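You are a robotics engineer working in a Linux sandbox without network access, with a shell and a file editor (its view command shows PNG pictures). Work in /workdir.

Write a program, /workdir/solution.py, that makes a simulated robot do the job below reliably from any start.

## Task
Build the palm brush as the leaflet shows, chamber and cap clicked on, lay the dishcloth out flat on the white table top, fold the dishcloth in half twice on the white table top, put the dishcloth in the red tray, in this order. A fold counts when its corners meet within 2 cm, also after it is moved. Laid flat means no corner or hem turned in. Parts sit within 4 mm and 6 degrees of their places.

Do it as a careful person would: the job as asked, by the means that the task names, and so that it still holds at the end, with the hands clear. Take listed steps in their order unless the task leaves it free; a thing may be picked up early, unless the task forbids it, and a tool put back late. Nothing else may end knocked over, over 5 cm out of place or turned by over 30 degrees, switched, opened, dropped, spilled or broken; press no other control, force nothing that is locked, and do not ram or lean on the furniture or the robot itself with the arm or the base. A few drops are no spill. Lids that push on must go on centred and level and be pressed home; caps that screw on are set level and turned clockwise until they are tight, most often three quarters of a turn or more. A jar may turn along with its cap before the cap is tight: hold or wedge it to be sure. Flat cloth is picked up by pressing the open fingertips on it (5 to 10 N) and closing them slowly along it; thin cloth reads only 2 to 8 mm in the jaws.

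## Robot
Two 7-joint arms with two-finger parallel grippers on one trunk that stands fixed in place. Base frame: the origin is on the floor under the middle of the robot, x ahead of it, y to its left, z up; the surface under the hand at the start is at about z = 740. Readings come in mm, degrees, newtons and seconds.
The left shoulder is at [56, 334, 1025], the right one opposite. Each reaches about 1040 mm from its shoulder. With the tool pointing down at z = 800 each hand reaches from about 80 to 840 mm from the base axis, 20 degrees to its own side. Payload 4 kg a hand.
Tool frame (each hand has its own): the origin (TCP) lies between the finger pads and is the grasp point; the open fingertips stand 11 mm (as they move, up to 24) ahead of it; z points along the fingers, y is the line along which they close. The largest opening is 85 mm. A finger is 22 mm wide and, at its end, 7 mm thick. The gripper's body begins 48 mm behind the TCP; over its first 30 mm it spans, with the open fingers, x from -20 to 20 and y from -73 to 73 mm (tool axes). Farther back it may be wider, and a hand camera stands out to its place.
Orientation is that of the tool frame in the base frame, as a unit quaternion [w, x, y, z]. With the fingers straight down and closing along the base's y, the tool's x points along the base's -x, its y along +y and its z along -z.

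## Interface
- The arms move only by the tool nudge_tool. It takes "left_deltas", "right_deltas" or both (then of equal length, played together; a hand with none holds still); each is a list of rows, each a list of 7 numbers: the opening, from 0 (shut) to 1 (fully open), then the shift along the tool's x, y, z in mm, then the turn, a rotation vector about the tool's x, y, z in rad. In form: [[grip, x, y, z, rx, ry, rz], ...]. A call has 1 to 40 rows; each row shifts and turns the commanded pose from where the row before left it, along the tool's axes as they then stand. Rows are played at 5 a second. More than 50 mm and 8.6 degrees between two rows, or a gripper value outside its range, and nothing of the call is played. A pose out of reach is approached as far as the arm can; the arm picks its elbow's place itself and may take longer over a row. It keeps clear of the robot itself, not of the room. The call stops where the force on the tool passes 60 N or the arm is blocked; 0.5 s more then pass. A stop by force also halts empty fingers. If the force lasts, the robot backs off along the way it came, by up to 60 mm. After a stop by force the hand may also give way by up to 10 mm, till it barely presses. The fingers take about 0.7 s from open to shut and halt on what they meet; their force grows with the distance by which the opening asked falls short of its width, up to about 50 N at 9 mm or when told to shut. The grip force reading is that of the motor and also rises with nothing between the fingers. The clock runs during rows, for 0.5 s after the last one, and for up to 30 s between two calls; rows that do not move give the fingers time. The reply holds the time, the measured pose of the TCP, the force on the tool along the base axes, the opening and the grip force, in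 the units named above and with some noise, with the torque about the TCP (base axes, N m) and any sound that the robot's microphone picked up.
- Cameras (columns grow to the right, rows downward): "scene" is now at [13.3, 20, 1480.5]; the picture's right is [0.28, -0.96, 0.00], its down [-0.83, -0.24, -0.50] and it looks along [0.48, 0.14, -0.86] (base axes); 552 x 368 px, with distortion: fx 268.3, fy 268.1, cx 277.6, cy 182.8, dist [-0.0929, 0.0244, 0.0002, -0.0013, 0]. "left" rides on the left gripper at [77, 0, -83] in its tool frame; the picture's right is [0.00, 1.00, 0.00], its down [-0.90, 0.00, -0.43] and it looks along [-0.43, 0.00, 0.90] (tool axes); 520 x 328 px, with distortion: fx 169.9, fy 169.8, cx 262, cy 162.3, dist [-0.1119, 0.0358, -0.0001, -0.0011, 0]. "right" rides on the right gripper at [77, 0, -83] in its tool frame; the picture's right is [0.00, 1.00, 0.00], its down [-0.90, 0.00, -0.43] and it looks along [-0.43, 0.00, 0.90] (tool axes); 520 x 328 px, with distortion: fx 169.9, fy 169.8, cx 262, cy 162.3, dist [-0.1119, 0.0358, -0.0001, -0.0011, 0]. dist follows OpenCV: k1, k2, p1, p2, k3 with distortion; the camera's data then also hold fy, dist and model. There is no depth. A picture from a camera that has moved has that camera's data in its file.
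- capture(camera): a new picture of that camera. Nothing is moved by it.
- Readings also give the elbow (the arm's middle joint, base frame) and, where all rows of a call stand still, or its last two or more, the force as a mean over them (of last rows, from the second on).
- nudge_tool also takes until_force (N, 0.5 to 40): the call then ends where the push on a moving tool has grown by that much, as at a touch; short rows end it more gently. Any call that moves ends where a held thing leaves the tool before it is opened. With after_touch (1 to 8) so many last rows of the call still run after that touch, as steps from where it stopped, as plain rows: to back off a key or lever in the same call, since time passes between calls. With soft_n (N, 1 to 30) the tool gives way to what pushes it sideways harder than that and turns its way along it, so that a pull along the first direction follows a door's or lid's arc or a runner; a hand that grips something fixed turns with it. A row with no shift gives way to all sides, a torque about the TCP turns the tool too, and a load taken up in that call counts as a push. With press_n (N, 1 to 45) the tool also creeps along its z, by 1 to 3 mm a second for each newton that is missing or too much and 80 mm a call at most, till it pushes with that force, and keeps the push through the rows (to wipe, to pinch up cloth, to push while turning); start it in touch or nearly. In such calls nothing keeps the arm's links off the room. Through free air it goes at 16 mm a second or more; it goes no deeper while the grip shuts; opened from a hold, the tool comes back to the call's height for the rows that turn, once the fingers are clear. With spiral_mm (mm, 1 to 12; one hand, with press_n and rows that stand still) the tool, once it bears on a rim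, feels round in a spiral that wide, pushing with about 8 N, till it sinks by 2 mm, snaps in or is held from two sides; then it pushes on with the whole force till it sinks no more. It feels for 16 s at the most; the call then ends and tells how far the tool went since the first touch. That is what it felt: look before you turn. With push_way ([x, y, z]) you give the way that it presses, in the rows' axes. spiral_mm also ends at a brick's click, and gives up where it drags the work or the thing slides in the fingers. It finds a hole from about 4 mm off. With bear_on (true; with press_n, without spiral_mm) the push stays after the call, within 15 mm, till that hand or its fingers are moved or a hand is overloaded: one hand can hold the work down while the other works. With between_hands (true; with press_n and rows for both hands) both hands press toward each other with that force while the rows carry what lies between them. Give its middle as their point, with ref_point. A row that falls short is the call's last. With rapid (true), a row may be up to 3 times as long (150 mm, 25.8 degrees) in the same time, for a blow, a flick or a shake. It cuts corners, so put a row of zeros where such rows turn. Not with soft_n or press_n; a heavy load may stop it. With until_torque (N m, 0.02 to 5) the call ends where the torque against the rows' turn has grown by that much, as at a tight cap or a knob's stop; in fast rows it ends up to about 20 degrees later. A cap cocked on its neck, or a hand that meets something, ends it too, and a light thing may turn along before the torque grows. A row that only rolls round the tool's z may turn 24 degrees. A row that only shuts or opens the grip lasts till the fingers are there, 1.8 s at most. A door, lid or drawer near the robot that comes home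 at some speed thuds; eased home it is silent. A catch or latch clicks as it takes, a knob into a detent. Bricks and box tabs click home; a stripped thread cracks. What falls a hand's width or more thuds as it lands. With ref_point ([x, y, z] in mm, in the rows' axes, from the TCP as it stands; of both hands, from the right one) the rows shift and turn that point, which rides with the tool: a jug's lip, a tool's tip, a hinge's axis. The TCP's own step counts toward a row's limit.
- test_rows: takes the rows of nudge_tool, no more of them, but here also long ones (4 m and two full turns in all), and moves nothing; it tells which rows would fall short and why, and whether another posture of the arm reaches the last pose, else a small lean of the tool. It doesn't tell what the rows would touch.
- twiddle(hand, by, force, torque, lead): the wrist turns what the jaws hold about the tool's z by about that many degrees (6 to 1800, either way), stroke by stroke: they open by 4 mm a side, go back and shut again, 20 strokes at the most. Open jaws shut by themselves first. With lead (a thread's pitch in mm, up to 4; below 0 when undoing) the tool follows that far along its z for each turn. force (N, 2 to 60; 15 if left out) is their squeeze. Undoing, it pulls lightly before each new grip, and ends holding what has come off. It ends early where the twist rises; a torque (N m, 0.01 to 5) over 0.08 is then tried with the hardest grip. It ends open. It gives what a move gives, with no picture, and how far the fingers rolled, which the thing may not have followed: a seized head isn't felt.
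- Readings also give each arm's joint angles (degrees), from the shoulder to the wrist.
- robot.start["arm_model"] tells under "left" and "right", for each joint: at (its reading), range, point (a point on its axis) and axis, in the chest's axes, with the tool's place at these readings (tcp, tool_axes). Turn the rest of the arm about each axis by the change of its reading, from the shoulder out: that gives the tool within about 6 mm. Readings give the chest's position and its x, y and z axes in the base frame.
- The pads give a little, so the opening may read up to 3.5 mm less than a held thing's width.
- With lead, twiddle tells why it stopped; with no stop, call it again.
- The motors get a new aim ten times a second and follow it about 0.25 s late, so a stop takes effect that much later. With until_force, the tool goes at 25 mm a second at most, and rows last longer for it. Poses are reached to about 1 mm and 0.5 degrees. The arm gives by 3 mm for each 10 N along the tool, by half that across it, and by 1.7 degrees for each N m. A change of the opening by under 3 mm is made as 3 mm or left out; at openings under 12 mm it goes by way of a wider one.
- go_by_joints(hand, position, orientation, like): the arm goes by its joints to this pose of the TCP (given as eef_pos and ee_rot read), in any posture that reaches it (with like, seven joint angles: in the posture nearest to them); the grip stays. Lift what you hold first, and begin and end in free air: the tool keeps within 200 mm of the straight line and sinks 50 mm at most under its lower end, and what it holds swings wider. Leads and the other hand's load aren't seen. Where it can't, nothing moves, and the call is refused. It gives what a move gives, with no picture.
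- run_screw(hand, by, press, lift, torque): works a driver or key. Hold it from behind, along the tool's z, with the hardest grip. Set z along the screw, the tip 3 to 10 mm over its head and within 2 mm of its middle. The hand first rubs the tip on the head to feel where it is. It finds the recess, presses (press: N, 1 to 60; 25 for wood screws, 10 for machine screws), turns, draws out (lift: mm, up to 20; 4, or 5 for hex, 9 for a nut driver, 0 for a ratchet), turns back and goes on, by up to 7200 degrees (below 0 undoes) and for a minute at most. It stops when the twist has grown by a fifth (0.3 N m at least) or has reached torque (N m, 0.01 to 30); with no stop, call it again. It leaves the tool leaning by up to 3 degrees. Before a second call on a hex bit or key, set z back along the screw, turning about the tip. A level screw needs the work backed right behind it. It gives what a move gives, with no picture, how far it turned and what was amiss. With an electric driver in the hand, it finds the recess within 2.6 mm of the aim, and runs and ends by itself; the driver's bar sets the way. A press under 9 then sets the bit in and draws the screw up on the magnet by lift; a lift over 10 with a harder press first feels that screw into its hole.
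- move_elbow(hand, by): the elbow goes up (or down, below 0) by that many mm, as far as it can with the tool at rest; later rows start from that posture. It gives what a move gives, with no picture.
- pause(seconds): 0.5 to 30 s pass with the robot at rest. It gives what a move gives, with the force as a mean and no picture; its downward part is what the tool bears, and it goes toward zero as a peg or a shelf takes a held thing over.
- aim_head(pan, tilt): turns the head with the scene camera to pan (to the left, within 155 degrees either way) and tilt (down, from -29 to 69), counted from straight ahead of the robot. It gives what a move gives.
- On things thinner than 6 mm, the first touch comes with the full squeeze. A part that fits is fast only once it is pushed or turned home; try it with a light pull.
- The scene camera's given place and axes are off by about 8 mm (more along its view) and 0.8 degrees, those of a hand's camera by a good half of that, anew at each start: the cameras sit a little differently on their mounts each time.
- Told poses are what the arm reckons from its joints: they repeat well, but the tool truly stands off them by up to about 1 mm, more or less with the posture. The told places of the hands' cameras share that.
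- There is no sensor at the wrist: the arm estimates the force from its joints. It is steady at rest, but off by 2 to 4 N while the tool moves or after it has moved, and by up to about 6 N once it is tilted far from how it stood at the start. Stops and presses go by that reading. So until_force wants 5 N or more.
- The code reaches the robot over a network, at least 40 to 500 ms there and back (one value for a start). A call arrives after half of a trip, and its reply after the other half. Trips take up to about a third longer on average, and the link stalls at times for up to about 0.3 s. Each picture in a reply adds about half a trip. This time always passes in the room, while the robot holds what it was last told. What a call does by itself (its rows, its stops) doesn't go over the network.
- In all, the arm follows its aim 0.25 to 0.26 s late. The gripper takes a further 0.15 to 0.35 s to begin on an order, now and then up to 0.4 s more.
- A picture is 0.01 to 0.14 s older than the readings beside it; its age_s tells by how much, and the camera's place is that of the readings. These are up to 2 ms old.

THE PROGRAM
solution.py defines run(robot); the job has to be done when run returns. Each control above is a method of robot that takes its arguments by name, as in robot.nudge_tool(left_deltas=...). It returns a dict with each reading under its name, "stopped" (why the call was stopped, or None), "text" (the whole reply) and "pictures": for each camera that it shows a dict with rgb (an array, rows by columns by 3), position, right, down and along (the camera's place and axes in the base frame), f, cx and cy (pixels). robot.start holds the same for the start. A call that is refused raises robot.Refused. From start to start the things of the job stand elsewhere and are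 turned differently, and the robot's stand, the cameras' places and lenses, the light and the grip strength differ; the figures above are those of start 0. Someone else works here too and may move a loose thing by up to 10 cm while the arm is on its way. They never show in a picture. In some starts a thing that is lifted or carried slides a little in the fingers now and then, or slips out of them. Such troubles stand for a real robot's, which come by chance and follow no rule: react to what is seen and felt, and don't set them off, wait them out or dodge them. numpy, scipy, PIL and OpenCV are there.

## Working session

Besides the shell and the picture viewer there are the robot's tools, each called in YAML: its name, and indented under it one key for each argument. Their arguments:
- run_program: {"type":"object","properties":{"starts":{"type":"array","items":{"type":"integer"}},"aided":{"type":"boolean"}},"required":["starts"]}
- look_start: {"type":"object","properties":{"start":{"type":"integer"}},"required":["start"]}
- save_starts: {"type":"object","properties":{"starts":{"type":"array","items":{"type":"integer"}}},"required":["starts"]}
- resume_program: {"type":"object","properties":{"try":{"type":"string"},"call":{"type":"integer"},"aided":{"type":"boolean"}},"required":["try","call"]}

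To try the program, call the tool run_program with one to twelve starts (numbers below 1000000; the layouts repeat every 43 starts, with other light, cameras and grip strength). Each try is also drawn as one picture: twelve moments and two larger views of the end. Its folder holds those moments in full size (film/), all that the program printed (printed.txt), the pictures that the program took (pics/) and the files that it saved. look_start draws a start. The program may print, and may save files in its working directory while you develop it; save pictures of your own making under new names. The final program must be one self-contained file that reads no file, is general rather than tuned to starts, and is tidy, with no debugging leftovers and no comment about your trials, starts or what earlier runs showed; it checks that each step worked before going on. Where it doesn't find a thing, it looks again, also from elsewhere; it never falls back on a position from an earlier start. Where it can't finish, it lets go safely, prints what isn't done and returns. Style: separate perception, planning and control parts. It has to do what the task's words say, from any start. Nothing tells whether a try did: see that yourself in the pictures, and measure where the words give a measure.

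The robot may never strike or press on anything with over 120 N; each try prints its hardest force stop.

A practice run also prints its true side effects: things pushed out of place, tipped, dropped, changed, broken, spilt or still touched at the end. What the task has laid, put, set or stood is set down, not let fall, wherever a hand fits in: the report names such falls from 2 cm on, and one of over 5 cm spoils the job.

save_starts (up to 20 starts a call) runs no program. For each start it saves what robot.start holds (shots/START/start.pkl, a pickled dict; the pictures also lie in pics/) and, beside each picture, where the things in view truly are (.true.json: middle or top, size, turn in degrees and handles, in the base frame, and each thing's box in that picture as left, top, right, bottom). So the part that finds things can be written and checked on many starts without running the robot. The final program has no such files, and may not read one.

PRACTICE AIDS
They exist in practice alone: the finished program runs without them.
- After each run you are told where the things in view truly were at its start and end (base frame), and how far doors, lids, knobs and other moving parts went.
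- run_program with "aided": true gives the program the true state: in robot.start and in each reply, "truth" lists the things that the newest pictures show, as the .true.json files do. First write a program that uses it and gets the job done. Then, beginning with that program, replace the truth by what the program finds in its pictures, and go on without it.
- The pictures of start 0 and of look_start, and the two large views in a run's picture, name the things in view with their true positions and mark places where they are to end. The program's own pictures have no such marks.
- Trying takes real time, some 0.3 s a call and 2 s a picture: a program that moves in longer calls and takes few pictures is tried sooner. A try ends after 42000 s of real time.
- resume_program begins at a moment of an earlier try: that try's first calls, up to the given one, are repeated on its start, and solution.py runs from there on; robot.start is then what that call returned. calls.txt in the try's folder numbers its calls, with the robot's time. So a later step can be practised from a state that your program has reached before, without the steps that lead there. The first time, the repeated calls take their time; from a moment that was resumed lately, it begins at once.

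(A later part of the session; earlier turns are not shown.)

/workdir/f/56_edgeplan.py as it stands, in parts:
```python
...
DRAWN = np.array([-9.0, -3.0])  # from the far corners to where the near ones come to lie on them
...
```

```bash
cd /workdir && cat f/56_edgeplan.py f/74_cloth.py
```

```text
OVERHANG = 24.0  # how far an end of the folded cloth is slid out over the table's front edge
EDGE_GAP = 15.0  # from that edge to the middle of a finger that passes it
SIDE_BITE = 19.0  # how far the fingers reach in from the cloth's sides
SLACK = 12.0  # left in the end between the hands, since a taut one creases
DRAWN = np.array([-9.0, -3.0])  # from the far corners to where the near ones come to lie on them

# The second fold, as (share of the way, height, roll, lean).
FLIP = ((0.02, 22, 10, 52), (0.22, 78, 60, 54), (0.47, 130, 90, 57), (0.74, 86, 135, 54), (0.96, 30, 175, 50), (1, 13, 180, 50))
# Ways of letting go, as (height of the lower fingertips, mm drawn back to the sides, lean).
ON_TABLE = ((13, 0, 50), (13, 38, 50), (70, 42, 45))
IN_TRAY = ((19, 0, 45), (31, 22, 45), (49, 34, 45), (80, 38, 45))


@dataclass(frozen=True)
class SideHold:
    """How the hands, leaning in from the sides, have all layers of one end by their faces.

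    The middle and the span are those of the lower fingertips; line is the heading from the right hand to the left.
    """

    middle: np.ndarray
    line: float
    span: float

    @staticmethod
    def between(left, right):
        """The hold at these points of the cloth's sides."""
        return SideHold((left + right) / 2, heading(left - right), norm(left - right) - 2 * SIDE_BITE)

    @property
    def forward(self):
        return toward(self.line - 90)

    def ahead(self, by):
        return replace(self, middle=self.middle + self.forward * by)

    def blend(self, other, share):
        return SideHold(*(a + (b - a) * share for a, b in zip(vars(self).values(), vars(other).values())))

    def poses(self, height, roll, lean, width=0.0, back=0.0):
        """Both hands, rolled from 0 (the end points to the robot) through 90 (up) to 180 (away)."""
        poses = {}
        for hand in HANDS:
            out, (across, up) = toward(self.line) * SIDE[hand], toward(lean) * width / 2
            tip = at_height(self.middle + out * (self.span / 2 + back - across), TABLE_Z + height + up)
            pose = Pose.at_tip(tip, self.line - 90 + SIDE[hand] * (180 + roll), out * lean, width)
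            poses[hand] = reaching(hand, pose, toward(0))
        return poses

    def entering(self):
        """Down beside the overhang and in under it."""
        return [self.poses(height, 0, 45, 56, back) for height, back in ((50, 34), (-18, 34), (-18, 0))]

    def closing(self):
        """The lower fingers rise to the table's level while the upper ones come down."""
        return [self.poses(2 - 20 * share, 0, 52 - 7 * share, 56 * share) for share in (*np.linspace(1, 0, 8)[1:], 0, 0)]

    def flipping(self, target):
        """In an arc to the target, turning the end over."""
        slack = replace(self, span=target.span)
        return [slack.blend(target, share).poses(*stop) for share, *stop in FLIP]

    def lifting(self, length):
        """Up until the cloth of this length hangs free."""
        return [self.ahead(ahead).poses(*stop) for ahead, *stop in (
            (3, 22, 10, 52), (25, 70, 50, 54), (70, 135, 90, 57), (80, length + 60, 90, 57))]

    def landing(self, length):
        """To this hold in the tray. The near rim sweeps the hanging layers back, so that none folds under."""
        return [self.ahead(ahead).poses(*stop) for ahead, *stop in (
            (-190, length + 60, 90, 50), (-198, length - 7, 90, 50), (-135, length - 12, 100, 50), (-90, 95, 120, 50),
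            (-45, 58, 150, 50), (-10, 30, 175, 45), (0, IN_TRAY[0][0], 180, 45))]

    def leaving(self, way):
        """The upper fingers rise; then the hands draw back to the sides."""
        height, _, lean = way[0]
        opening = [self.poses(height, 180, lean, width) for width in (12, 24, 24, 24)]
        return opening + [self.poses(height, 180, lean, 24, back) for height, back, lean in way[1:]]


@dataclass(frozen=True)
class Folded:
    """The folded cloth, its open hems on the right, with its far and near corners (left, right)."""

    far: np.ndarray
    near: np.ndarray
    front: float  # the table's edge

    @staticmethod
    def seen(frame, lengths, front):
        """From the frame of what lies on the table and the whole lengths of its sides."""
        far = frame.corners[[1, 0]]
        ways = frame.corners[[2, 3]] - far
        return Folded(far, far + ways * (lengths / np.linalg.norm(ways, axis=1))[:, None], front)

    @property
    def lengths(self):
        return np.linalg.norm(self.far - self.near, axis=1)

    @property
    def ways(self):
        return (self.far - self.near) / self.lengths[:, None]

    @property
    def overhangs(self):
        return (self.front - self.near[:, 0]) / self.ways[:, 0]

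    def points(self, from_near):
        """The points of the two sides that lie this far from the near corners."""
        return self.near + self.ways * np.reshape(from_near, (-1, 1))

    def hold(self):
        return SideHold.between(*self.points(self.overhangs - EDGE_GAP))

    def fold_target(self):
        """The hold that lays the near corners on the far ones."""
        left, right = self.points(self.lengths - self.overhangs + EDGE_GAP) + DRAWN
        return SideHold.between(right + unit(left - right) * (self.hold().span + 2 * SIDE_BITE - SLACK), right)

    def hanging_length(self):
        return float(np.mean(self.lengths - self.overhangs + EDGE_GAP))

    def tray_target(self, tray):
        """The hold that lays the cloth in the middle of the tray."""
        centred = SideHold(tray.centre, 90 + wrap(tray.yaw - 90, 90), self.hold().span - SLACK)
        return centred.ahead(self.hanging_length() - self.lengths.mean() / 2)

    def slide(self, lane):
        """Where to press and where to slide to (left hand, right hand) next; None once it lies ready.

        It goes sideways into the lane first, then out over the edge; the hands are on the side that leads.
        """
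        middle, across = (self.far + self.near).mean(axis=0) / 2, unit(self.near[0] - self.near[1])
        if abs(middle[1] - lane) > 16 or abs(heading(self.ways.sum(axis=0))) > 7:
            side = int(middle[1] > lane)
            inward = 1 if side else -1
            reach = (self.lengths[side] - 30, max(self.overhangs[side], 0) + 30)
            starts = np.array([self.points(length)[side] + across * inward * 28 for length in reach])
            y = lane - inward * (norm(self.near[0] - self.near[1]) / 2 - 28)
            return starts, np.array([[starts[1, 0] + reach[0] - reach[1], y], [starts[1, 0], y]])
        if np.abs(self.overhangs - OVERHANG).max() > 7:
            reach = np.maximum(self.overhangs, OVERHANG) + 16
            starts = self.points(reach) + np.outer([-20, 20], across)
            return starts, np.column_stack([self.front + reach - OVERHANG, starts[:, 1]])
        return None
class ClothFolder:
    """Spreads the dishcloth, folds it twice and lays it in the tray."""

    def __init__(self, arms, lookout, brush):
        self.arms, self.lookout, self.hands = arms, lookout, ClothHands(arms)
        tray = lookout.search(find_tray, "tray")
        self.bench = Bench(persist("measure the table", self.measure_table, 3, arms.park), tray, brush)
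        self.expected = None  # where the cloth should be
        self.lengths = None  # of the folded cloth's left and right sides
        self.folds = 0
        self.in_tray = False
        self.draws = 0  # since the cloth was last lifted
        self.hangs = 0  # by anything but two open corners

    def work(self):
        persist("slide the dishcloth", lambda: self.slide(self.locate()), 3, self.let_go)
        self.finish()

    def finish(self):
        """Look at the cloth and do the step that it calls for, until it lies folded in the tray."""
        for _ in range(30):
            try:
                cloth = self.survey()
                step = self.next_step(cloth)
                if step is None:
                    return
                step(cloth)
            except Trouble as trouble:
                report(f"dishcloth: {trouble}")
                self.let_go()
        raise Trouble("could not fold the dishcloth")

    def next_step(self, cloth):
        frame = cloth.frame(90)
        if frame.fits((283, 308), (283, 308), 14.5) and cloth.area > 0.96 * CLOTH_SIDE ** 2:
            return self.fold_once
        hidden = 45 if cloth.outline[:, 0].min() < self.bench.table.front + 6 else 0
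        if self.folds == 1 and frame.fits((132, 165), (280 - hidden, 315), 25):
            return self.fold_again
        if self.folds == 2 and frame.fits((130, 175), (125 - hidden, 175), 30):
            return None if self.in_tray else self.put_in_tray
        return self.spread

    # Looking

    def measure_table(self):
        rough = self.lookout.search(find_table, "table")
        self.arms.fly(survey_poses(np.array([rough.front + 70, rough.right + 140]), 900))
        table = refine_table([self.arms.look(hand) for hand in HANDS], rough)
        if table is None:
            raise Trouble("its edges are not to be seen")
        return table

    def locate(self):
        return self.lookout.search(lambda view: find_cloth([view], self.bench.table, 3.0), "dishcloth")

    def survey(self):
        """Look at the cloth with both hands' cameras."""
        centre = self.locate().centre if self.expected is None else self.expected
        self.expected = None
        for z in (872, 900, 950):
            self.arms.fly(survey_poses(centre, z), over=872)
            cloth = find_cloth([self.arms.look(hand) for hand in HANDS], self.bench.table)
            if cloth and cloth.whole:
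                self.expected = cloth.centre
                return cloth
            centre = (cloth or self.locate()).centre
        raise Trouble("the cloth is not wholly in view")

    def approach(self, poses, cloth):
        """Bring the open fingers down to the cloth and make sure that it still lies as it was seen."""
        self.arms.fly({hand: pose.raised(45) for hand, pose in poses.items()}, over=865)
        self.arms.move({hand: pose.raised(12) for hand, pose in poses.items()}, step=12.0)
        self.confirm(cloth)

    def confirm(self, cloth):
        now = find_cloth([self.arms.look(hand) for hand in HANDS], self.bench.table)
        if now is None or cloth.likeness(now) < 0.3:
            raise Trouble("the cloth has been moved")

    # Spreading

    def slide(self, cloth):
        goal = plan_slide(cloth, self.bench)
        self.arms.fly({"left": parked("left")})
        pose = Pose.at_tip(at_height(cloth.centre, TABLE_Z + 14), -90, width=40.0)
        self.hands.drag({"right": reaching("right", pose)}, {"right": goal - cloth.centre})
        self.expected = goal + [40, 0]

    def spread(self, cloth):
        """Hang the cloth by two open corners. Where it has none, draw some out, or else hang it by what sticks out."""
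        self.folds = 0
        for plan in plans_for_spreading(cloth, self.bench, clean=True):
            return self.hang(*plan)
        drawing = plan_drawing(cloth, self.bench) if self.draws < 2 else None
        if drawing:
            return self.draw_apart(cloth, *drawing)
        plans = list(itertools.islice(plans_for_spreading(cloth, self.bench, clean=False), 1 + self.hangs % 3))
        self.hangs += 1
        return self.hang(*plans[-1]) if plans else self.slide(cloth)

    def draw_apart(self, cloth, poses, shifts):
        self.draws += 1
        self.hands.drag(poses, shifts)
        self.expected = cloth.centre + sum(shifts.values()) / 3

    def hang(self, pinches, hold):
        """Take the cloth up with both hands, let it hang and lay it out."""
        arms, hands = self.arms, self.hands
        lay = plan_lay(hold, SPREADING, self.bench)
        arms.fly({hand: pose.raised(50) for hand, pose in pinches.items()}, over=865)
        hands.pinch(pinches, 9)
        hands.check()
        arms.move({hand: reaching(hand, pose.spread(0).raised(110)) for hand, pose in pinches.items()}, step=20.0)
        hands.carry(replace(hold, middle=(hold.middle + lay.centre) / 2), lay)
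        lay = hands.stretch(lay)
        hands.lay_down(lay)
        hands.unpinch({hand: unit(lay.hold.forward + toward(lay.hold.line) * SIDE[hand]) for hand in HANDS})
        self.draws = 0
        self.expected = lay.centre

    # Folding

    def fold_once(self, cloth):
        """Take the flat cloth by the middles of two opposite hems, so that it hangs doubled, and lay it down."""
        hands, hold = self.hands, hold_across(cloth.frame(90))
        pinches, lay = hold.pinches(TABLE_Z + 8, 0, 40.0), plan_lay(hold, FIRST_FOLD, self.bench)
        self.approach(pinches, cloth)
        hands.pinch(pinches, 8)
        hands.check()
        self.folds, self.expected = 1, lay.centre
        hands.carry(hold, lay)
        hands.lay_down(lay)
        hands.leave(lay)

    def take_near_end(self, cloth):
        """Take the folded cloth's near end if it lies ready, and return how it lay; else slide it that way."""
        frame, front = cloth.frame(90), self.bench.table.front
        if cloth.outline[:, 0].min() > front + 6 or self.lengths is None:
            self.lengths = frame.sides[[1, 3]]
        folded = Folded.seen(frame, self.lengths, front)
        slide = folded.slide(self.bench.lane)
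        if slide:
            starts, ends = slide
            poses = plan_presses(starts, ends, self.bench)
            if poses is None:
                raise Trouble("there is no room to slide the cloth")
            self.expected = cloth.centre + (ends - starts).mean(axis=0)
            self.hands.drag(poses, dict(zip(HANDS, ends - starts)))
            return None
        self.arms.fly(folded.hold().entering()[0], over=865)
        self.confirm(cloth)
        self.hands.take_by_faces(folded.hold())
        return folded

    def fold_again(self, cloth):
        """Turn the near end of the doubled cloth over onto the far one."""
        folded = self.take_near_end(cloth)
        if folded:
            target = folded.fold_target()
            *arc, down = folded.hold().flipping(target)
            self.folds, self.expected = 2, target.ahead(-60).middle
            self.arms.move(*arc, step=15.0, turn=8.0)
            self.arms.move(down, step=8.0)
            self.hands.put_down(target, ON_TABLE)

    def put_in_tray(self, cloth):
        """Take the folded cloth by its last fold and lay it in the tray."""
        folded, arms = self.take_near_end(cloth), self.arms
        if folded:
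            target, length = folded.tray_target(self.bench.tray), folded.hanging_length()
            hold = replace(folded.hold(), span=target.span)
            above, *landing = target.landing(length)
            arms.move(*hold.lifting(length), step=15.0, turn=8.0)
            self.hands.check()
            arms.move(hold.ahead(80).blend(target.ahead(-190), 0.5).poses(length + 60, 90, 57), above, step=20.0)
            self.hands.check()
            self.in_tray, self.expected = True, self.bench.tray.centre
            arms.move(*landing, step=12.0, turn=8.0)
            self.hands.put_down(target, IN_TRAY)

    def let_go(self):
        """Lay down what the hands still hold, and open them."""
        arms = self.arms
        high = [hand for hand in self.hands.holding() if arms.pose(hand).tip[2] > TABLE_Z + 60][-1:]
        free = [hand for hand in HANDS if hand not in high]
        arms.set_width(free, 35)
        arms.rise(free, 40)
        for hand in high:
            arms.fly({other: parked(other) for other in free})
            self.expected, self.folds, self.draws = self.bench.middle, 0, 0
            arms.rise([hand], TABLE_Z + 400 - arms.pose(hand).tip[2])
            arms.move(*plan_trail(hand, -50, self.bench), step=20.0)
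            self.hands.unpinch({hand: toward(-50)})
```

```bash
cd /workdir && cat f/00_head.py f/10_geometry.py f/60_control.py f/62_fingers.py
```

```text
"""Build the palm brush, lay the dishcloth flat, fold it twice and put it in the tray.

The file has five parts: geometry, perception (pictures to measurements), planning
(measurements to poses), control (poses to robot calls) and the job that joins them.
Lengths are in mm, angles in degrees, forces in N; places are in the base frame.
"""
import itertools
import math
from contextlib import suppress
from dataclasses import dataclass, field, replace
from functools import cached_property

import cv2
import numpy as np
from scipy.ndimage import gaussian_filter1d
from scipy.optimize import least_squares
from scipy.spatial import cKDTree
from scipy.spatial.transform import Rotation

HANDS = ("left", "right")
SIDE = {"left": 1, "right": -1}
SHOULDER = {"left": np.array([60.0, 330.0, 1025.0]), "right": np.array([60.0, -330.0, 1025.0])}
WRIST_TO_TCP = 309.5
WRIST_RANGE = (255.0, 722.0)  # usable distances from shoulder to wrist
CAMERA_ON_TOOL = np.array([77.0, 0.0, -83.0])
FULL_OPEN = 85.0
CRUISE_Z = 890.0  # fingertips at this height pass over everything on the table
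TABLE_Z = 740.0
WORK_AREA = ((260.0, -520.0), (840.0, 520.0))

TRAY_SIZE = (210.0, 200.0)
TRAY_RIM_Z = TABLE_Z + 28
TRAY_FLOOR_Z = TABLE_Z + 4
CLOTH_SIDE = 296.0
STRIPE_PITCH = CLOTH_SIDE / 6
STRIPE_WIDTH = STRIPE_PITCH / 4
LEAFLET_FOOT = 700.0  # leaflets may stand anywhere beyond this x
LEAFLET_SLOPE = 0.5  # how far a leaflet leans back for each mm of its height


class Trouble(Exception):
    """A step did not go as planned."""
# ======================================================================================
# Geometry
# ======================================================================================

POINTING_DOWN = np.diag([-1.0, 1.0, -1.0])


def norm(vector):
    return float(np.linalg.norm(vector))


def unit(vector):
    return np.asarray(vector, float) / max(norm(vector), 1e-9)


def heading(vector):
    return math.degrees(math.atan2(vector[1], vector[0]))


def toward(degrees):
    return np.array([math.cos(math.radians(degrees)), math.sin(math.radians(degrees))])


def left_of(vector):
    return np.array([-vector[1], vector[0]])


def wrap(degrees, period=360.0):
    return (degrees + period / 2) % period - period / 2


def at_height(xy, z):
    """Points of the plane, one or many, raised to height z."""
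    xy = np.asarray(xy, float)[..., :2]
    return np.concatenate([xy, np.broadcast_to(z, xy.shape[:-1])[..., None]], axis=-1)


def grid_of(low, high, cell):
    """Evenly spaced points of a rectangle, x along the rows."""
    return np.stack(np.meshgrid(np.arange(low[0], high[0], cell), np.arange(low[1], high[1], cell),
                                indexing="ij"), axis=-1).astype(float)


def turning(rotation_vector):
    return cv2.Rodrigues(np.radians(np.asarray(rotation_vector, float)))[0]


def finger_reach(width):
    """How far the fingertips stand ahead of the TCP at this opening."""
    return math.sqrt(57.15 ** 2 - (width / 2 - 5.8) ** 2) - 33.05


@dataclass(frozen=True)
class Pose:
    """A hand's place and opening.

    The hand is turned by yaw about the vertical (not wrapped, since the wrist cannot spin
    freely; at 0 its camera is on the robot's side), then its wrist leans along the
    horizontal vector lean, whose length is the angle.
    """

    tcp: np.ndarray
    yaw: float
    lean: np.ndarray = field(default_factory=lambda: np.zeros(2))
    width: float = 0.0

    @cached_property
    def axes(self):
        return turning([*left_of(self.lean), 0]) @ turning([0, 0, self.yaw]) @ POINTING_DOWN

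    @property
    def tip(self):
        return self.tcp + self.axes[:, 2] * finger_reach(self.width)

    @property
    def wrist(self):
        return self.tcp - self.axes[:, 2] * WRIST_TO_TCP

    @staticmethod
    def at_tip(tip, yaw, lean=(0, 0), width=0.0):
        """The pose whose fingertips are centred on tip."""
        pose = Pose(np.asarray(tip, float), yaw, np.asarray(lean, float), width)
        return pose.shifted(-pose.axes[:, 2] * finger_reach(width))

    def shifted(self, shift):
        return replace(self, tcp=self.tcp + shift)

    def raised(self, rise):
        return self.shifted([0, 0, rise])

    def tip_at(self, z):
        return self.raised(z - self.tip[2])

    def opened(self, width):
        """The same place for the TCP, at another opening."""
        return replace(self, width=width)

    def spread(self, width):
        """The same place for the fingertips, at another opening."""
        return Pose.at_tip(self.tip, self.yaw, self.lean, width)

    def blend(self, other, share):
        def mix(a, b):
            return a + (b - a) * share
        return Pose(mix(self.tcp, other.tcp), mix(self.yaw, other.yaw),
                    mix(self.lean, other.lean), mix(self.width, other.width))


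def wrist_turn(hand, place, yaw):
    """How far this yaw winds the wrist from its stop: from 0 to about 345 degrees."""
    return SIDE[hand] * (yaw - heading(np.asarray(place)[:2] - SHOULDER[hand][:2]))


def unwound(hand, place, yaw):
    """The value of this yaw that the hand's wrist can take at this place."""
    turn = wrist_turn(hand, place, yaw)
    return yaw + SIDE[hand] * ((turn + 10) % 360 - 10 - turn)


def tool_axes(reading, hand):
    w, x, y, z = reading[hand + "_ee_rot"]
    return Rotation.from_quat([x, y, z, w]).as_matrix()
# ======================================================================================
# Control
# ======================================================================================

class Arms:
    """Moves the two hands along straight lines and keeps the latest readings."""

    def __init__(self, robot):
        self.robot = robot
        self.reading = dict(robot.start)
        self.asked_width = {hand: min(self.width(hand), FULL_OPEN) for hand in HANDS}
        self.mount_error = {camera: np.zeros(6) for camera in (*HANDS, "scene")}
        self.calls = self.snaps = 0

    def call(self, control, **arguments):
        reply = getattr(self.robot, control)(**arguments)
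        self.reading.update(reply)
        self.calls += 1
        self.snaps += sum(line.startswith("heard") and ("snap" in line or "click" in line)
                          for line in reply["text"].splitlines())
        return reply

    # Readings

    def width(self, hand):
        return self.reading[hand + "_grip_width"]

    def squeeze(self, hand):
        return self.reading[hand + "_grasp_force"]

    def force(self, hand):
        return np.array(self.reading[hand + "_wrist_force"], float)

    def pose(self, hand):
        axes = tool_axes(self.reading, hand)
        lean = unit(-axes[:2, 2]) * math.degrees(math.acos(min(1.0, -axes[2, 2])))
        upright = turning([*left_of(lean), 0]).T @ axes
        tcp, yaw = np.array(self.reading[hand + "_eef_pos"], float), heading(upright[:2, 1]) - 90
        missing = 180 - self.reading[hand + "_joint angles"][6] - wrist_turn(hand, tcp, yaw)
        return Pose(tcp, yaw + SIDE[hand] * 360 * round(missing / 360), lean, self.asked_width[hand])

    def look(self, camera):
        reply = self.call("capture", camera=camera)
        tool = None if camera == "scene" else self.pose(camera).opened(self.width(camera))
        return View(reply["pictures"][camera], self.mount_error[camera], tool)

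    # Moves

    @staticmethod
    def _row(before, after):
        shift = before.axes.T @ (after.tcp - before.tcp)
        turn = Rotation.from_matrix(before.axes.T @ after.axes).as_rotvec()
        return [float(x) for x in (np.clip(after.width / FULL_OPEN, 0, 1), *shift, *turn)]

    def _steps(self, way, step, turn):
        """Cut a way, a list of {hand: pose}, into the poses of single rows."""
        now = {hand: self.pose(hand) for hand in HANDS if any(hand in stop for stop in way)}
        steps = [now]
        for stop in way:
            goal = {**now, **stop}
            count = 1
            for hand in now:
                a, b = now[hand], goal[hand]
                angle = math.hypot(b.yaw - a.yaw, norm(b.lean - a.lean))
                count = max(count, math.ceil(norm(b.tcp - a.tcp) / step), math.ceil(angle / turn))
            steps += [{hand: now[hand].blend(goal[hand], (i + 1) / count) for hand in now}
                      for i in range(count)]
            now = goal
        return steps

    def _rows(self, steps):
        return {hand + "_deltas": [self._row(a[hand], b[hand]) for a, b in zip(steps, steps[1:])]
                for hand in steps[0]}

    def _play(self, steps, **options):
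        """Play the steps; return the reason if they were cut short."""
        for first in range(0, len(steps) - 1, 40):
            part = steps[first:first + 41]
            self.call("nudge_tool", **self._rows(part), **options)
            self.asked_width.update({hand: pose.width for hand, pose in part[-1].items()})
            if self.reading["stopped"]:
                return self.reading["stopped"]
            if "out of reach" in self.reading["text"]:
                return "out of reach"
        return None

    def _distance(self, hand, pose):
        """How far the hand is from a pose; a degree counts like a millimetre."""
        turn = Rotation.from_matrix(tool_axes(self.reading, hand).T @ pose.axes).magnitude()
        return norm(pose.tcp - self.reading[hand + "_eef_pos"]) + math.degrees(turn)

    def move(self, *way, step=30.0, turn=6.0, within=8.0, **options):
        """Go through the stops of a way. Raise Trouble if the hands do not arrive."""
        steps = self._steps(way, step, turn)
        reason = self._play(steps, **options)
        for _ in range(3):
            if reason and "left the tool" in reason:
                gaps = [sum(self._distance(hand, pose) + abs(pose.width - self.width(hand))
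                            for hand, pose in stop.items()) for stop in steps[:-1]]
                steps = self._steps(steps[int(np.argmin(gaps)) + 1:], step, turn)
                reason = self._play(steps, **options)
        if reason and any(self._distance(hand, pose) > within for hand, pose in steps[-1].items()):
            raise Trouble(f"a move ended early ({reason})")

    def travel(self, *way):
        """Move quickly through free air."""
        self.move(*way, step=46.0, turn=8.0)

    def settle(self, goal, step=15.0):
        """Move, then take out what error is left."""
        self.move(goal, step=step)
        if any(norm(self.pose(hand).tcp - pose.tcp) > 0.6 for hand, pose in goal.items()):
            self.move(goal)

    def fly(self, goal, over=CRUISE_Z):
        """Go up until the fingertips are at height over, across, and down to the goal."""
        def high(hand, pose):
            return reaching(hand, pose.tip_at(max(pose.tip[2], over)))
        way = [{hand: high(hand, self.pose(hand)) for hand in goal},
               {hand: high(hand, pose) for hand, pose in goal.items()}, goal]
        self.travel(*way)

    def rise(self, hands, by):
        self.move({hand: reaching(hand, self.pose(hand).raised(by)) for hand in hands}, step=15.0)

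    def park(self):
        goal = {hand: parked(hand) for hand in HANDS
                if self._distance(hand, parked(hand)) > 10}
        if goal:
            self.fly(goal)
        for hand in goal:
            if abs(self.reading[hand + "_joint angles"][2]) > 48:
                self.straighten(hand)

    def straighten(self, hand):
        """Bring the elbow back above the line from shoulder to wrist; for a hand in free air."""
        pose = self.pose(hand)
        bearing = heading(pose.tcp[:2] - SHOULDER[hand][:2])
        joints = [-SIDE[hand] * bearing, 20, 0, 90, 0, 70, 180 - wrist_turn(hand, pose.tcp, pose.yaw)]
        x, y, z, w = Rotation.from_matrix(pose.axes).as_quat()
        try:
            self.call("go_by_joints", hand=hand, position=pose.tcp.tolist(),
                      orientation=[w, x, y, z], like=joints)
        except self.robot.Refused:
            pass

    # Fingers and forces

    def holds(self, hand):
        return self.asked_width[hand] < self.width(hand) - 0.8 and self.squeeze(hand) > 5

    def set_width(self, hands, width):
        self.move({hand: self.pose(hand).opened(width) for hand in hands})

    def press(self, hands, force, widths, shifts=None):
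        """Push along the fingers with this force while they go through these openings.

        With shifts, each hand slides that far over the table from the fourth row on.
        """
        rows = {}
        for hand in hands:
            step = self.pose(hand).axes.T @ at_height(shifts[hand], 0.0) / (len(widths) - 3) if shifts else np.zeros(3)
            rows[hand + "_deltas"] = [[float(width) / FULL_OPEN, *(step * (row >= 3)).tolist(), 0, 0, 0]
                                      for row, width in enumerate(widths)]
        self.call("nudge_tool", **rows, press_n=force)
        self.asked_width.update({hand: float(widths[-1]) for hand in hands})

    def press_down(self, hand, force, rows, shift=(0, 0)):
        """Push straight down, however the hand leans, while shifting it a little."""
        axes = self.pose(hand).axes
        step = axes.T @ at_height(shift, 0.0) / 3
        grip = self.asked_width[hand] / FULL_OPEN
        deltas = [[grip, *(step * (row < 3)).tolist(), 0, 0, 0] for row in range(rows)]
        self.call("nudge_tool", **{hand + "_deltas": deltas}, press_n=force, push_way=(-axes[2]).tolist())

    def push_until_snap(self, hand):
        """Push down harder and harder, making up for the arm's outward give, then ease off."""
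        give = unit(self.pose(hand).tcp[:2] - SHOULDER[hand][:2]) * 0.13
        snaps, pushed = self.snaps, 0.0
        for force in (8, 18, 27, 36, 45):
            if self.snaps == snaps:
                self.press_down(hand, force, 7, -give * (force - pushed))
                pushed = force
        if self.snaps == snaps and not self.reading["stopped"]:
            self.move({hand: self.pose(hand).raised(-3)}, step=1.0)
        self.move({hand: self.pose(hand).shifted(at_height(give * pushed, 0.3 * pushed + 2))}, step=4.0)
class ClothHands:
    """What the fingers can do with cloth."""

    def __init__(self, arms):
        self.arms = arms

    def shut(self, hands):
        """Shut the fingers, anew where they stalled with little force."""
        arms = self.arms
        arms.set_width(hands, 0)
        for _ in range(2):
            weak = [hand for hand in hands if arms.squeeze(hand) < 25]
            if weak:
                arms.move({hand: arms.pose(hand).opened(arms.width(hand) + 3.2) for hand in weak})
                arms.set_width(weak, 0)

    def pinch(self, poses, force):
        """Press the open fingertips on the cloth and draw them together along it."""
        arms, width = self.arms, max(pose.width for pose in poses.values())
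        arms.move(poses, step=12.0, within=25.0)
        arms.press(poses, force, [width] * 4 + [*np.arange(width - 7, 8.2, -7), 5])
        self.shut(list(poses))

    def take_by_faces(self, hold):
        """From beside the overhang, put a finger under each of its corners and close on them."""
        _, beside, under = hold.entering()
        self.arms.move(beside, step=15.0)
        self.arms.move(under, step=8.0)
        self.arms.move(*hold.closing())
        self.shut(HANDS)
        self.check()

    def put_down(self, hold, way):
        """Let go of the end that was held by its faces, and turn the wrists back from their stops."""
        *low, high = hold.leaving(way)
        self.arms.move(*low, step=8.0)
        self.arms.travel(high, hold.poses(125, 90, 30, 24, 50))

    def holding(self):
        return [hand for hand in HANDS if self.arms.asked_width[hand] == 0 and self.arms.width(hand) >= 0.7]

    def check(self):
        if len(self.holding()) < 2:
            raise Trouble("a hand holds too little of the cloth")

    def tension(self, line):
        return float((self.arms.force("right") - self.arms.force("left"))[:2] @ toward(line)) / 2

    def stretch(self, lay):
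        """Part the hands until the cloth between them is taut; return the lay with that span."""
        slack = self.tension(lay.hold.line)
        while lay.hold.span < WIDE_HOLD.span:
            span = min(lay.hold.span + (8 if lay.hold.span > 225 else 14), WIDE_HOLD.span)
            wider = replace(lay, hold=replace(lay.hold, span=span))
            self.arms.move(*wider.stops(lay.stroke.down[:1]), within=20.0)
            if self.tension(lay.hold.line) - slack > 3.5:
                self.arms.move(*lay.stops(lay.stroke.down[:1]))
                break
            lay = wider
        return lay

    def carry(self, hold, lay):
        """Lift the cloth and bring it to the start of the lay."""
        way = lay.way_from(hold)
        self.arms.move(way[0], step=20.0)
        self.check()
        self.arms.move(*way[1:], step=25.0)
        self.check()

    def lay_down(self, lay):
        self.arms.move(*lay.stops(lay.stroke.down[1:]), step=15.0)

    def leave(self, lay):
        self.arms.set_width(HANDS, lay.stroke.opening)
        self.arms.move(*lay.stops(lay.stroke.away, lay.stroke.opening), step=12.0)

    def unpinch(self, outward):
        """Undo a pinch on the table: the inner fingers stay, the outer ones draw the corners flat."""
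        widths = [0, 0, 0, *np.linspace(8, CORNER_BITE + CORNER_FLAP - 2, 10)]
        self.arms.press(outward, 7, widths, {hand: way * widths[-1] / 2 for hand, way in outward.items()})
        self.arms.rise(outward, 40)

    def drag(self, poses, shifts):
        """Press on the cloth and slide it along the table."""
        arms, width = self.arms, max(pose.width for pose in poses.values())
        arms.fly({hand: reaching(hand, pose.tip_at(TABLE_Z + 75)) for hand, pose in poses.items()}, over=865)
        arms.move(poses, step=12.0, within=40.0)
        arms.press(poses, 5, [width] * (3 + math.ceil(max(map(norm, shifts.values())) / 12)), shifts)
        arms.rise(poses, 80)
```

```bash
cd /workdir && cat d/common.py d/cloth.py d/full.py d/stat.py d/v.py d/fl.py d/t4.py; cat tools/lg; cat mk
```

```text
import pickle, os, re
np.set_printoptions(precision=1,suppress=True,linewidth=200)
def startno(): return int(re.findall(r'start(\d+)',os.getcwd())[-1])
def runno(): return int(re.findall(r'(\d+)_start\d+',os.getcwd())[-1])
TRUTH={}; DEV={}
def note_truth(r):
    t=r.get('truth')
    if t is None: return
    if isinstance(t,dict) and 'things' in t: t=t['things']
    for x in t: TRUTH[x['name']]=x
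class Spy:
    """dev wrapper: records truth and pictures"""
    def __init__(s,robot):
        s.r=robot; s.start=robot.start; s.Refused=robot.Refused; s.last=dict(robot.start); s.n=0; s.calls=0; note_truth(robot.start); DEV['spy']=s
    def __getattr__(s,k):
        f=getattr(s.r,k)
        def g(**kw):
            r=f(**kw); note_truth(r); s.calls+=1
            if k=='capture':
                c=kw['camera']; s.n+=1
                pic=dict(r['pictures'][c]); pic['rgb']=np.asarray(pic['rgb'],np.uint8)
                pickle.dump({'cam':c,'pic':pic,'truth':dict(TRUTH),'err':DEV['arms'].mount_error[c].copy(),'read':{a:b for a,b in s.last.items() if a not in('pictures','truth','arm_model')}},open(f'v{s.n:03d}_{c}.pkl','wb'))
            elif k!='test_rows':
                if k=='go_by_joints': log('  by joints '+str(s.last[kw['hand']+'_joint angles']))
                s.last.update(r)
                x=[x[:150] for x in r['text'].split('\n') if 'reach' in x or 'meet' in x or ('stopped' in x) or 'heard' in x]
                if x: log('  ! '+str(x))
            return r
        return g
def log(text):
    s=DEV['spy']; line=f"{s.last['time']:.0f} c{s.calls} v{s.n} {text}"
    with open('log.txt','a') as f: f.write(line+'\n')
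def report(text): log(text)
_init=Arms.__init__
def _i(s,r): DEV['arms']=s; _init(s,r)
Arms.__init__=_i
def cc(): return np.array(TRUTH['dishcloth']['own_corners'])
def gaps():
    c=cc(); o=np.argsort(np.linalg.norm(c-c[0],axis=1)); d=np.linalg.norm(c[:,None]-c,axis=-1)
    if d.max()<100: return f"SPREAD {d.max():.0f} {(c[1:]-c[0])[:,:2].astype(int).tolist()}"
    if d[0,o[1]]<80: return f"gaps {(c[o[1]]-c[0]).astype(int).tolist()} {(c[o[2]]-c[o[3]]).astype(int).tolist()}"
    return f"sides {[int(norm(c[i]-c[i-1])) for i in range(4)]} z {(c[:,2]-740).astype(int).tolist()}"
def show(tag):
    t=TRUTH['dishcloth']
    log(f"{tag} open {t['lies_open']} top {t['top_z']-740:.0f} at {[int(x) for x in t['centre'][:2]]} {gaps()}")
def rel(tag):
    A=DEV['arms']; out=''
    for h in HANDS:
        p=A.pose(h); c=cc(); k=int(np.argmin(np.linalg.norm(c-p.tip,axis=1))); e=c[k]-p.tip
        out+=f" | {h[0]} "+(f"c{k} {e.round().astype(int).tolist()} " if norm(e)<60 else '')+f"w{A.width(h)} f{A.squeeze(h):.0f} l{norm(p.lean):.0f}"
    log('  '+tag+out)
def after(cls,name,fn):
    f=getattr(cls,name)
    def g(*a,**k):
        r=f(*a,**k); fn(name); return r
    setattr(cls,name,g)
_n=ClothFolder.next_step
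def _next(s,cloth):
    r=_n(s,cloth); f=cloth.frame(90); t=TRUTH['dishcloth']
    log(f"SEEN {t['lies_open']} top {t['top_z']-740:.0f} {gaps()} | a{cloth.area/296**2:.2f} {f.sides.round().astype(int).tolist()} {f.cuts.round().astype(int).tolist()} {r and r.__name__}".replace(', ',','))
    DEV['n']=DEV.get('n',0)+1
    if (r and r.__name__ in STOP) or DEV['n']>DEV.get('max',16): raise Done()
    return r
ClothFolder.next_step=_next
class Done(Exception): pass
STOP=[]
def cloth_run(robot):
    robot=Spy(robot); A=Arms(robot); L=Lookout(A)
    for h in HANDS: persist('calibrate',lambda:L.calibrate(h),3,A.park)
    F=ClothFolder(A,L,L.locate(DISH,TABLE_Z)); DEV['F']=F
    try: F.work()
    except Done: log('stopped')
    A.park()
_run=run
_ph=plan_hanging
def _near(p): c=cc()[:,:2]; d=np.linalg.norm(c-p,axis=1); return f"c{d.argmin()} d{d.min():.0f}"
def plan_hanging(corners,*a):
    r=_ph(corners,*a)
    if r: log('   take '+' '.join(f"{_near(k.place)} {'shal' if k.even else 'deep'}" for k in corners)+f' way {a[0]}')
    return r
_pp=plan_presses
def plan_presses(starts,ends,b):
    r=_pp(starts,ends,b)
    if DEV['F'].folds==0: log('   draw '+' '.join(f"{_near(k)} {(e-k).astype(int)}" for k,e in zip(starts,ends))+f' {bool(r)}')
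    return r
_w=ClothFolder.work
def _work(s):
    DEV['F']=s; T=[TRUTH[p.name] for p in BRUSH]
    log('BRUSH '+str([(round(float(np.hypot(*(np.array(t['centre'][:2])-T[0]['centre'][:2]))),1),round(t['centre'][2]),round(t.get('tilt',0))) for t in T]))
    pickle.dump({'table':vars(s.bench.table),'tray':vars(s.bench.tray),'brush':np.array(T[0]['centre'][:2]),'err':s.arms.mount_error},open('bench.pkl','wb'))
    _w(s)
ClothFolder.work=_work
def run(robot):
    try: _run(Spy(robot))
    except Done: log('stopped'); DEV['arms'].park()
def resumed(robot,src):
    """a ClothFolder for a resumed try"""
    d=pickle.load(open(f'/workdir/runs/{src}_start{startno()}/bench.pkl','rb'))
    A=Arms(Spy(robot)); A.mount_error=d['err']
    L=Lookout.__new__(Lookout); L.arms=A; L.last=None
    A.look('left'); tb=TRUTH['white table top']['top']
    L.search=lambda *a: Tray(**{k:v for k,v in d['tray'].items() if k in Tray.__dataclass_fields__})
    m=ClothFolder.measure_table; ClothFolder.measure_table=lambda s: Table(tb[0]-400.5,tb[1]-695)
    F=ClothFolder(A,L,d['brush']); del L.search; ClothFolder.measure_table=m
    F.expected=np.array(TRUTH['dishcloth']['centre'][:2]); DEV['F']=F
    return F
def offs():
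    c=cc(); o=np.argsort(c[:,2]); d=c[o]-c[o[0]]
    sp=np.linalg.norm(c[:,None]-c,axis=-1).max()
    return f"SPREAD {sp:.0f} "+' '.join(f"c{k}({e[0]:.0f},{e[1]:.0f},z{z-740:.0f})" for k,e,z in zip(o,d[:,:2],c[o,2]))
_gaps=gaps
def gaps():
    g=_gaps()
    return offs() if g.startswith('SPREAD') else g
_lk=Cloth.likeness
def _like(a,b): r=_lk(a,b); DEV['like']=r; return r
Cloth.likeness=_like
def widths():
    A=DEV['arms']; return ' '.join(f"w{A.width(h)} f{A.squeeze(h):.0f}" for h in HANDS)+f" like {DEV.pop('like',0):.2f}"
_ch=ClothHands.carry
def _carry(s,*a): log('  held '+widths()); _ch(s,*a)
ClothHands.carry=_carry
_tf=ClothHands.take_by_faces
def _take(s,hold):
    c0=cc(); far=int(np.argmax(c0[:,0]))
    try: _tf(s,hold)
    finally:
        s.arms.look('right'); log(f"  faces {widths()} over {DEV['over']} pulled {(cc()[far]-c0[far])[:2].round()}")
ClothHands.take_by_faces=_take
_sl=Folded.slide
def _slide(s,lane):
    r=_sl(s,lane); DEV['over']=s.overhangs.round()
    if r: log(f"  slide {(r[1]-r[0]).round().astype(int).tolist()} over {DEV['over']}")
    return r
Folded.slide=_slide
_pu=Arms.push_until_snap
def _push(s,h):
    n=s.calls; k=s.snaps; _pu(s,h); log(f"  push calls {s.calls-n} snap {s.snaps-k}")
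Arms.push_until_snap=_push
_mt=ClothFolder.measure_table
def _m(s):
    t=_mt(s); tb=TRUTH['white table top']['top']; log(f"  table err {t.front-tb[0]+400:.1f} {t.right-tb[1]+695:.1f}"); return t
ClothFolder.measure_table=_m
SRC='096'; FOLDS=1; LENGTHS=np.array([302,299.]); BASE=113
VAR=[dict(DRAWN=np.array([-9.,4]))]
def snap(tag):
    A=DEV['arms']; A.look('right'); c=cc(); t=A.pose('right').tip
    DEV['tr']+=f" {tag}{(c[DEV['far']].mean(0)-DEV['c0'])[:2].round().astype(int).tolist()}".replace(', ',',')
def _fold_again(s,cloth):
    c=cc(); DEV['far']=np.argsort(-c[:,0])[:2]; DEV['c0']=c[DEV['far']].mean(0); DEV['tr']=''
    folded=s.take_near_end(cloth)
    if folded:
        target=folded.fold_target(); s.folds,s.expected=2,target.ahead(-60).middle
        for k,stop in enumerate(folded.hold().flipping(target)):
            s.arms.move(stop,step=15.0 if k<len(FLIP)-1 else 8.0,turn=8.0); snap(k)
        c=cc(); near=[k for k in range(4) if k not in DEV['far']]; log(f"  down {(c[near]-c[DEV['far']].mean(0)).round().astype(int).tolist()}")
        s.hands.put_down(target,ON_TABLE); snap('out'); log('  bottom'+DEV['tr'])
_fold_again.__name__='fold_again'; ClothFolder.fold_again=_fold_again
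def run(robot):
    F=resumed(robot,SRC); F.folds=FOLDS; F.lengths=LENGTHS; globals().update(VAR[(runno()-BASE)%len(VAR)])
    try: F.finish()
    except Done: log('stopped')
    except Trouble as t: log(f'trouble {t}')
def run(robot):
    F=resumed(robot,SRC); F.folds=FOLDS
    try: F.finish()
    except Done: log('stopped')
    except Trouble as t: log(f'trouble {t}')
#!/bin/bash
# lg RUN [pattern] : compact logs
for d in /workdir/runs/$1*; do echo "== ${d##*/}"; grep -v "span\|by joints\|left the tool" $d/log.txt | grep -E "${2:-.}" | cut -c1-170 | head -${3:-32}; grep -A0 "Error" $d/printed.txt | tail -1 | cut -c1-200; done
#!/bin/bash
cd /workdir
python - "$@" <<'P'
import sys,glob
s='\n\n'.join(open(f).read().rstrip('\n')+'\n' for f in sorted(glob.glob('f/*.py')))
if len(sys.argv)>1: s+='\n\n'+open('d/common.py').read()+''.join('\n'+open('d/'+n+'.py').read() for n in sys.argv[1:])
open('solution.py','w').write(s); compile(s,'solution.py','exec')
P
```

```bash
cd /workdir
ls runs/113*/ | head -50; tools/lg 113 . 60; tail -25 runs/113*/calls.txt | cut -c1-200; cat f/54_clothplan.py | head -90
```

```text
calls.txt
film
film.png
log.txt
pics
printed.txt
solution.py
v001_left.pkl
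v002_left.pkl
v003_right.pkl
v004_left.pkl
v005_right.pkl
v006_right.pkl
v007_right.pkl
v008_right.pkl
v009_right.pkl
v010_right.pkl
v011_right.pkl
v012_right.pkl
v013_right.pkl
v014_left.pkl
v015_right.pkl
v016_left.pkl
v017_right.pkl
v018_left.pkl
v019_right.pkl
v020_left.pkl
v021_right.pkl
v022_left.pkl
v023_right.pkl
v024_right.pkl
v025_left.pkl
v026_right.pkl
== 113_start59
433 c4 v3 SEEN 0.51 top 12 gaps [-4,-4,3] [3,-1,-11] | a0.45 [141,280,145,272] [2,6,1,1] fold_again
451 c14 v6   faces w2.3 f27 w2.3 f49 like 0.95 over [20. 25.] pulled [-5.  1.]
465 c26 v12   down [[-16, 0, 20], [-18, -1, 20]]
472 c29 v13   bottom 0[-5,2] 1[-2,2] 2[-2,2] 3[-2,2] 4[-1,3] 5[1,3] out[0,-4]
478 c32 v15 SEEN 0.26 top 23 SPREAD 17 c0(0,0,z4) c3(-3,-6,z4) c2(-11,-6,z5) c1(-15,-7,z8) | a0.25 [148,144,147,154] [7,6,3,4] put_in_tray
478 c32 v15   slide [[-158, 0], [-147, 0]] over [-136. -121.]
500 c39 v17 SEEN 0.27 top 15 SPREAD 19 c0(0,0,z4) c3(-3,-6,z4) c2(-11,-7,z5) c1(-17,-8,z8) | a0.21 [142,127,146,125] [7,4,0,2] put_in_tray
500 c39 v17   slide [[-7, 0], [1, 0]] over [16. 27.]
518 c46 v19 SEEN 0.27 top 16 SPREAD 20 c0(0,0,z4) c3(-3,-6,z4) c2(-12,-7,z5) c1(-18,-8,z7) | a0.21 [144,125,146,125] [7,6,0,2] put_in_tray
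518 c46 v19   slide [[-6, 0], [1, 0]] over [17. 27.]
535 c53 v21 SEEN 0.27 top 14 SPREAD 19 c0(0,0,z4) c3(-2,-6,z4) c2(-11,-7,z5) c1(-17,-8,z7) | a0.20 [145,124,147,125] [7,4,0,3] put_in_tray
549 c61 v24   faces w3.2 f49 w3.7 f49 like 0.90 over [19. 27.] pulled [-2.  5.]
579 c69 v26 SEEN 0.26 top 25 SPREAD 42 c0(0,0,z5) c1(32,-4,z5) c2(12,2,z5) c3(-9,3,z5) | a0.24 [134,142,142,153] [5,1,3,7] None
251 518.2 s capture
252 518.7 s capture
253 524.3 s nudge_tool
254 526.3 s nudge_tool
255 527.9 s nudge_tool
256 529.9 s nudge_tool
257 535.1 s nudge_tool
258 535.5 s capture
259 535.9 s capture
260 540.3 s nudge_tool
261 540.6 s capture
262 541.1 s capture
263 543.3 s nudge_tool
264 545.3 s nudge_tool
265 547.9 s nudge_tool
266 548.9 s nudge_tool
267 549.3 s capture
268 554.1 s nudge_tool
269 559.6 s nudge_tool
270 566.0 s nudge_tool
271 569.2 s nudge_tool
272 572.6 s nudge_tool
273 578.6 s nudge_tool
274 578.9 s capture
275 579.4 s capture
class Bench:
    """The free part of the white table and what stands around it."""

    def __init__(self, table, tray, brush):
        self.table, self.tray = table, tray
        rim = np.vstack([np.linspace(a, b, 30) for a, b in zip(tray.corners, np.roll(tray.corners, 1, axis=0))])
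        beside = grid_of((table.front + 270, table.right - 130), (800, table.right - 29), 20.0).reshape(-1, 2)
        self.columns = np.vstack([at_height(rim, TRAY_RIM_Z), at_height(beside, TABLE_Z + 42),
                                  columns_of(brush, DISH.diameter / 2, TABLE_Z + DISH.height),
                                  columns_of(brush, HEAD.diameter / 2, BRUSH_TOP_Z)])
        self._nearest = cKDTree(self.columns[:, :2])

    @cached_property
    def middle(self):
        """The middle of the place where the cloth is spread."""
        return plan_lay(WIDE_HOLD, SPREADING, self).centre

    @cached_property
    def lane(self):
        """The y at which there is most room to fold the cloth from the front edge."""
        def merit(y):
            hold = SideHold(np.array([self.table.front - EDGE_GAP, y]), 90.0, CLOTH_SIDE / 2 - 2 * SIDE_BITE)
            target = hold.ahead(CLOTH_SIDE - 22)
            gap = min(map(self.clearance, hold.entering() + hold.flipping(target) + target.leaving(ON_TABLE)))
            strain = max(abs(pose.lean[0]) for stop in hold.entering() for pose in stop.values())
            return min(gap, 25) - 10 * strain - 0.03 * abs(y - FIRST_FOLD.home[1])
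        return float(max(np.arange(self.table.right + 110, -170, 10), key=merit))

    def room(self, points):
        """The least distance from any of these points to an edge of the free table."""
        x, y = points.T
        edges = np.minimum.reduce([x - self.table.front, y - self.table.right, LEAFLET_FOOT + 10 - x])
        return float(np.minimum(edges, self._nearest.query(points)[0]).min())

    def clearance(self, poses):
        """The least distance from the hands to their surroundings and to each other."""
        gaps = [Obstacles(self.columns, pose.tip[:2]).clearance(pose) for pose in poses.values()]
        if len(poses) == 2:
            (here, radii), (there, others) = map(hand_spheres, poses.values())
            gaps.append((np.linalg.norm(here[:, None] - there, axis=-1) - radii[:, None] - others).min())
        return float(min(gaps))


def pitched(hand, pose):
    """The pose, leant about its closing line as reach demands; the lowest ends of the fingertips stay put."""
    pitch = reaching(hand, pose, toward(pose.yaw)).lean - pose.lean
    return Pose.at_tip(pose.tip + tip_edge(pitch), pose.yaw, pose.lean + pitch, pose.width)


@dataclass(frozen=True)
class Hold:
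    """How the hands have the cloth between them; line is the heading from the right hand to the left."""

    turns: tuple  # each hand's yaw, less the line
    span: float
    middle: np.ndarray = None
    line: float = 90.0
    way: int = 1  # the cloth is laid down toward line + 90 * way

    @property
    def forward(self):
        return toward(self.line + 90 * self.way)

    def _ideal(self, z, lean, width):
        for hand, turn in zip(HANDS, self.turns):
            tip = self.middle + toward(self.line) * SIDE[hand] * self.span / 2
            yield hand, Pose.at_tip(at_height(tip, z), self.line + turn, self.forward * lean, width)

    def poses(self, z, lean=0.0, width=0.0):
        """Both hands with their wrists leaning forward, more or less as reach demands."""
        return {hand: reaching(hand, pose, self.forward if lean else None) for hand, pose in self._ideal(z, lean, width)}

    def pinches(self, z, lean, width):
        """Both hands about to take the cloth."""
        return {hand: pitched(hand, pose) for hand, pose in self._ideal(z, lean, width)}

    def between(self, left, right):
        return replace(self, span=norm(left - right), middle=(left + right) / 2, line=heading(left - right))


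OPEN_CORNER = 0.8  # the quality from which a corner counts as lying open
CORNER_FLAP, CORNER_BITE = 20.0, 48.0  # the cloth beyond the fingers and between them
WIDE_HOLD = Hold((0, -180), CLOTH_SIDE - 24)  # cameras toward each other


@dataclass(frozen=True)
class Stroke:
    """The way of the fingertips as they lay the cloth down and leave it.

    Its stops are (mm ahead of where they let go, height, forward lean).
```

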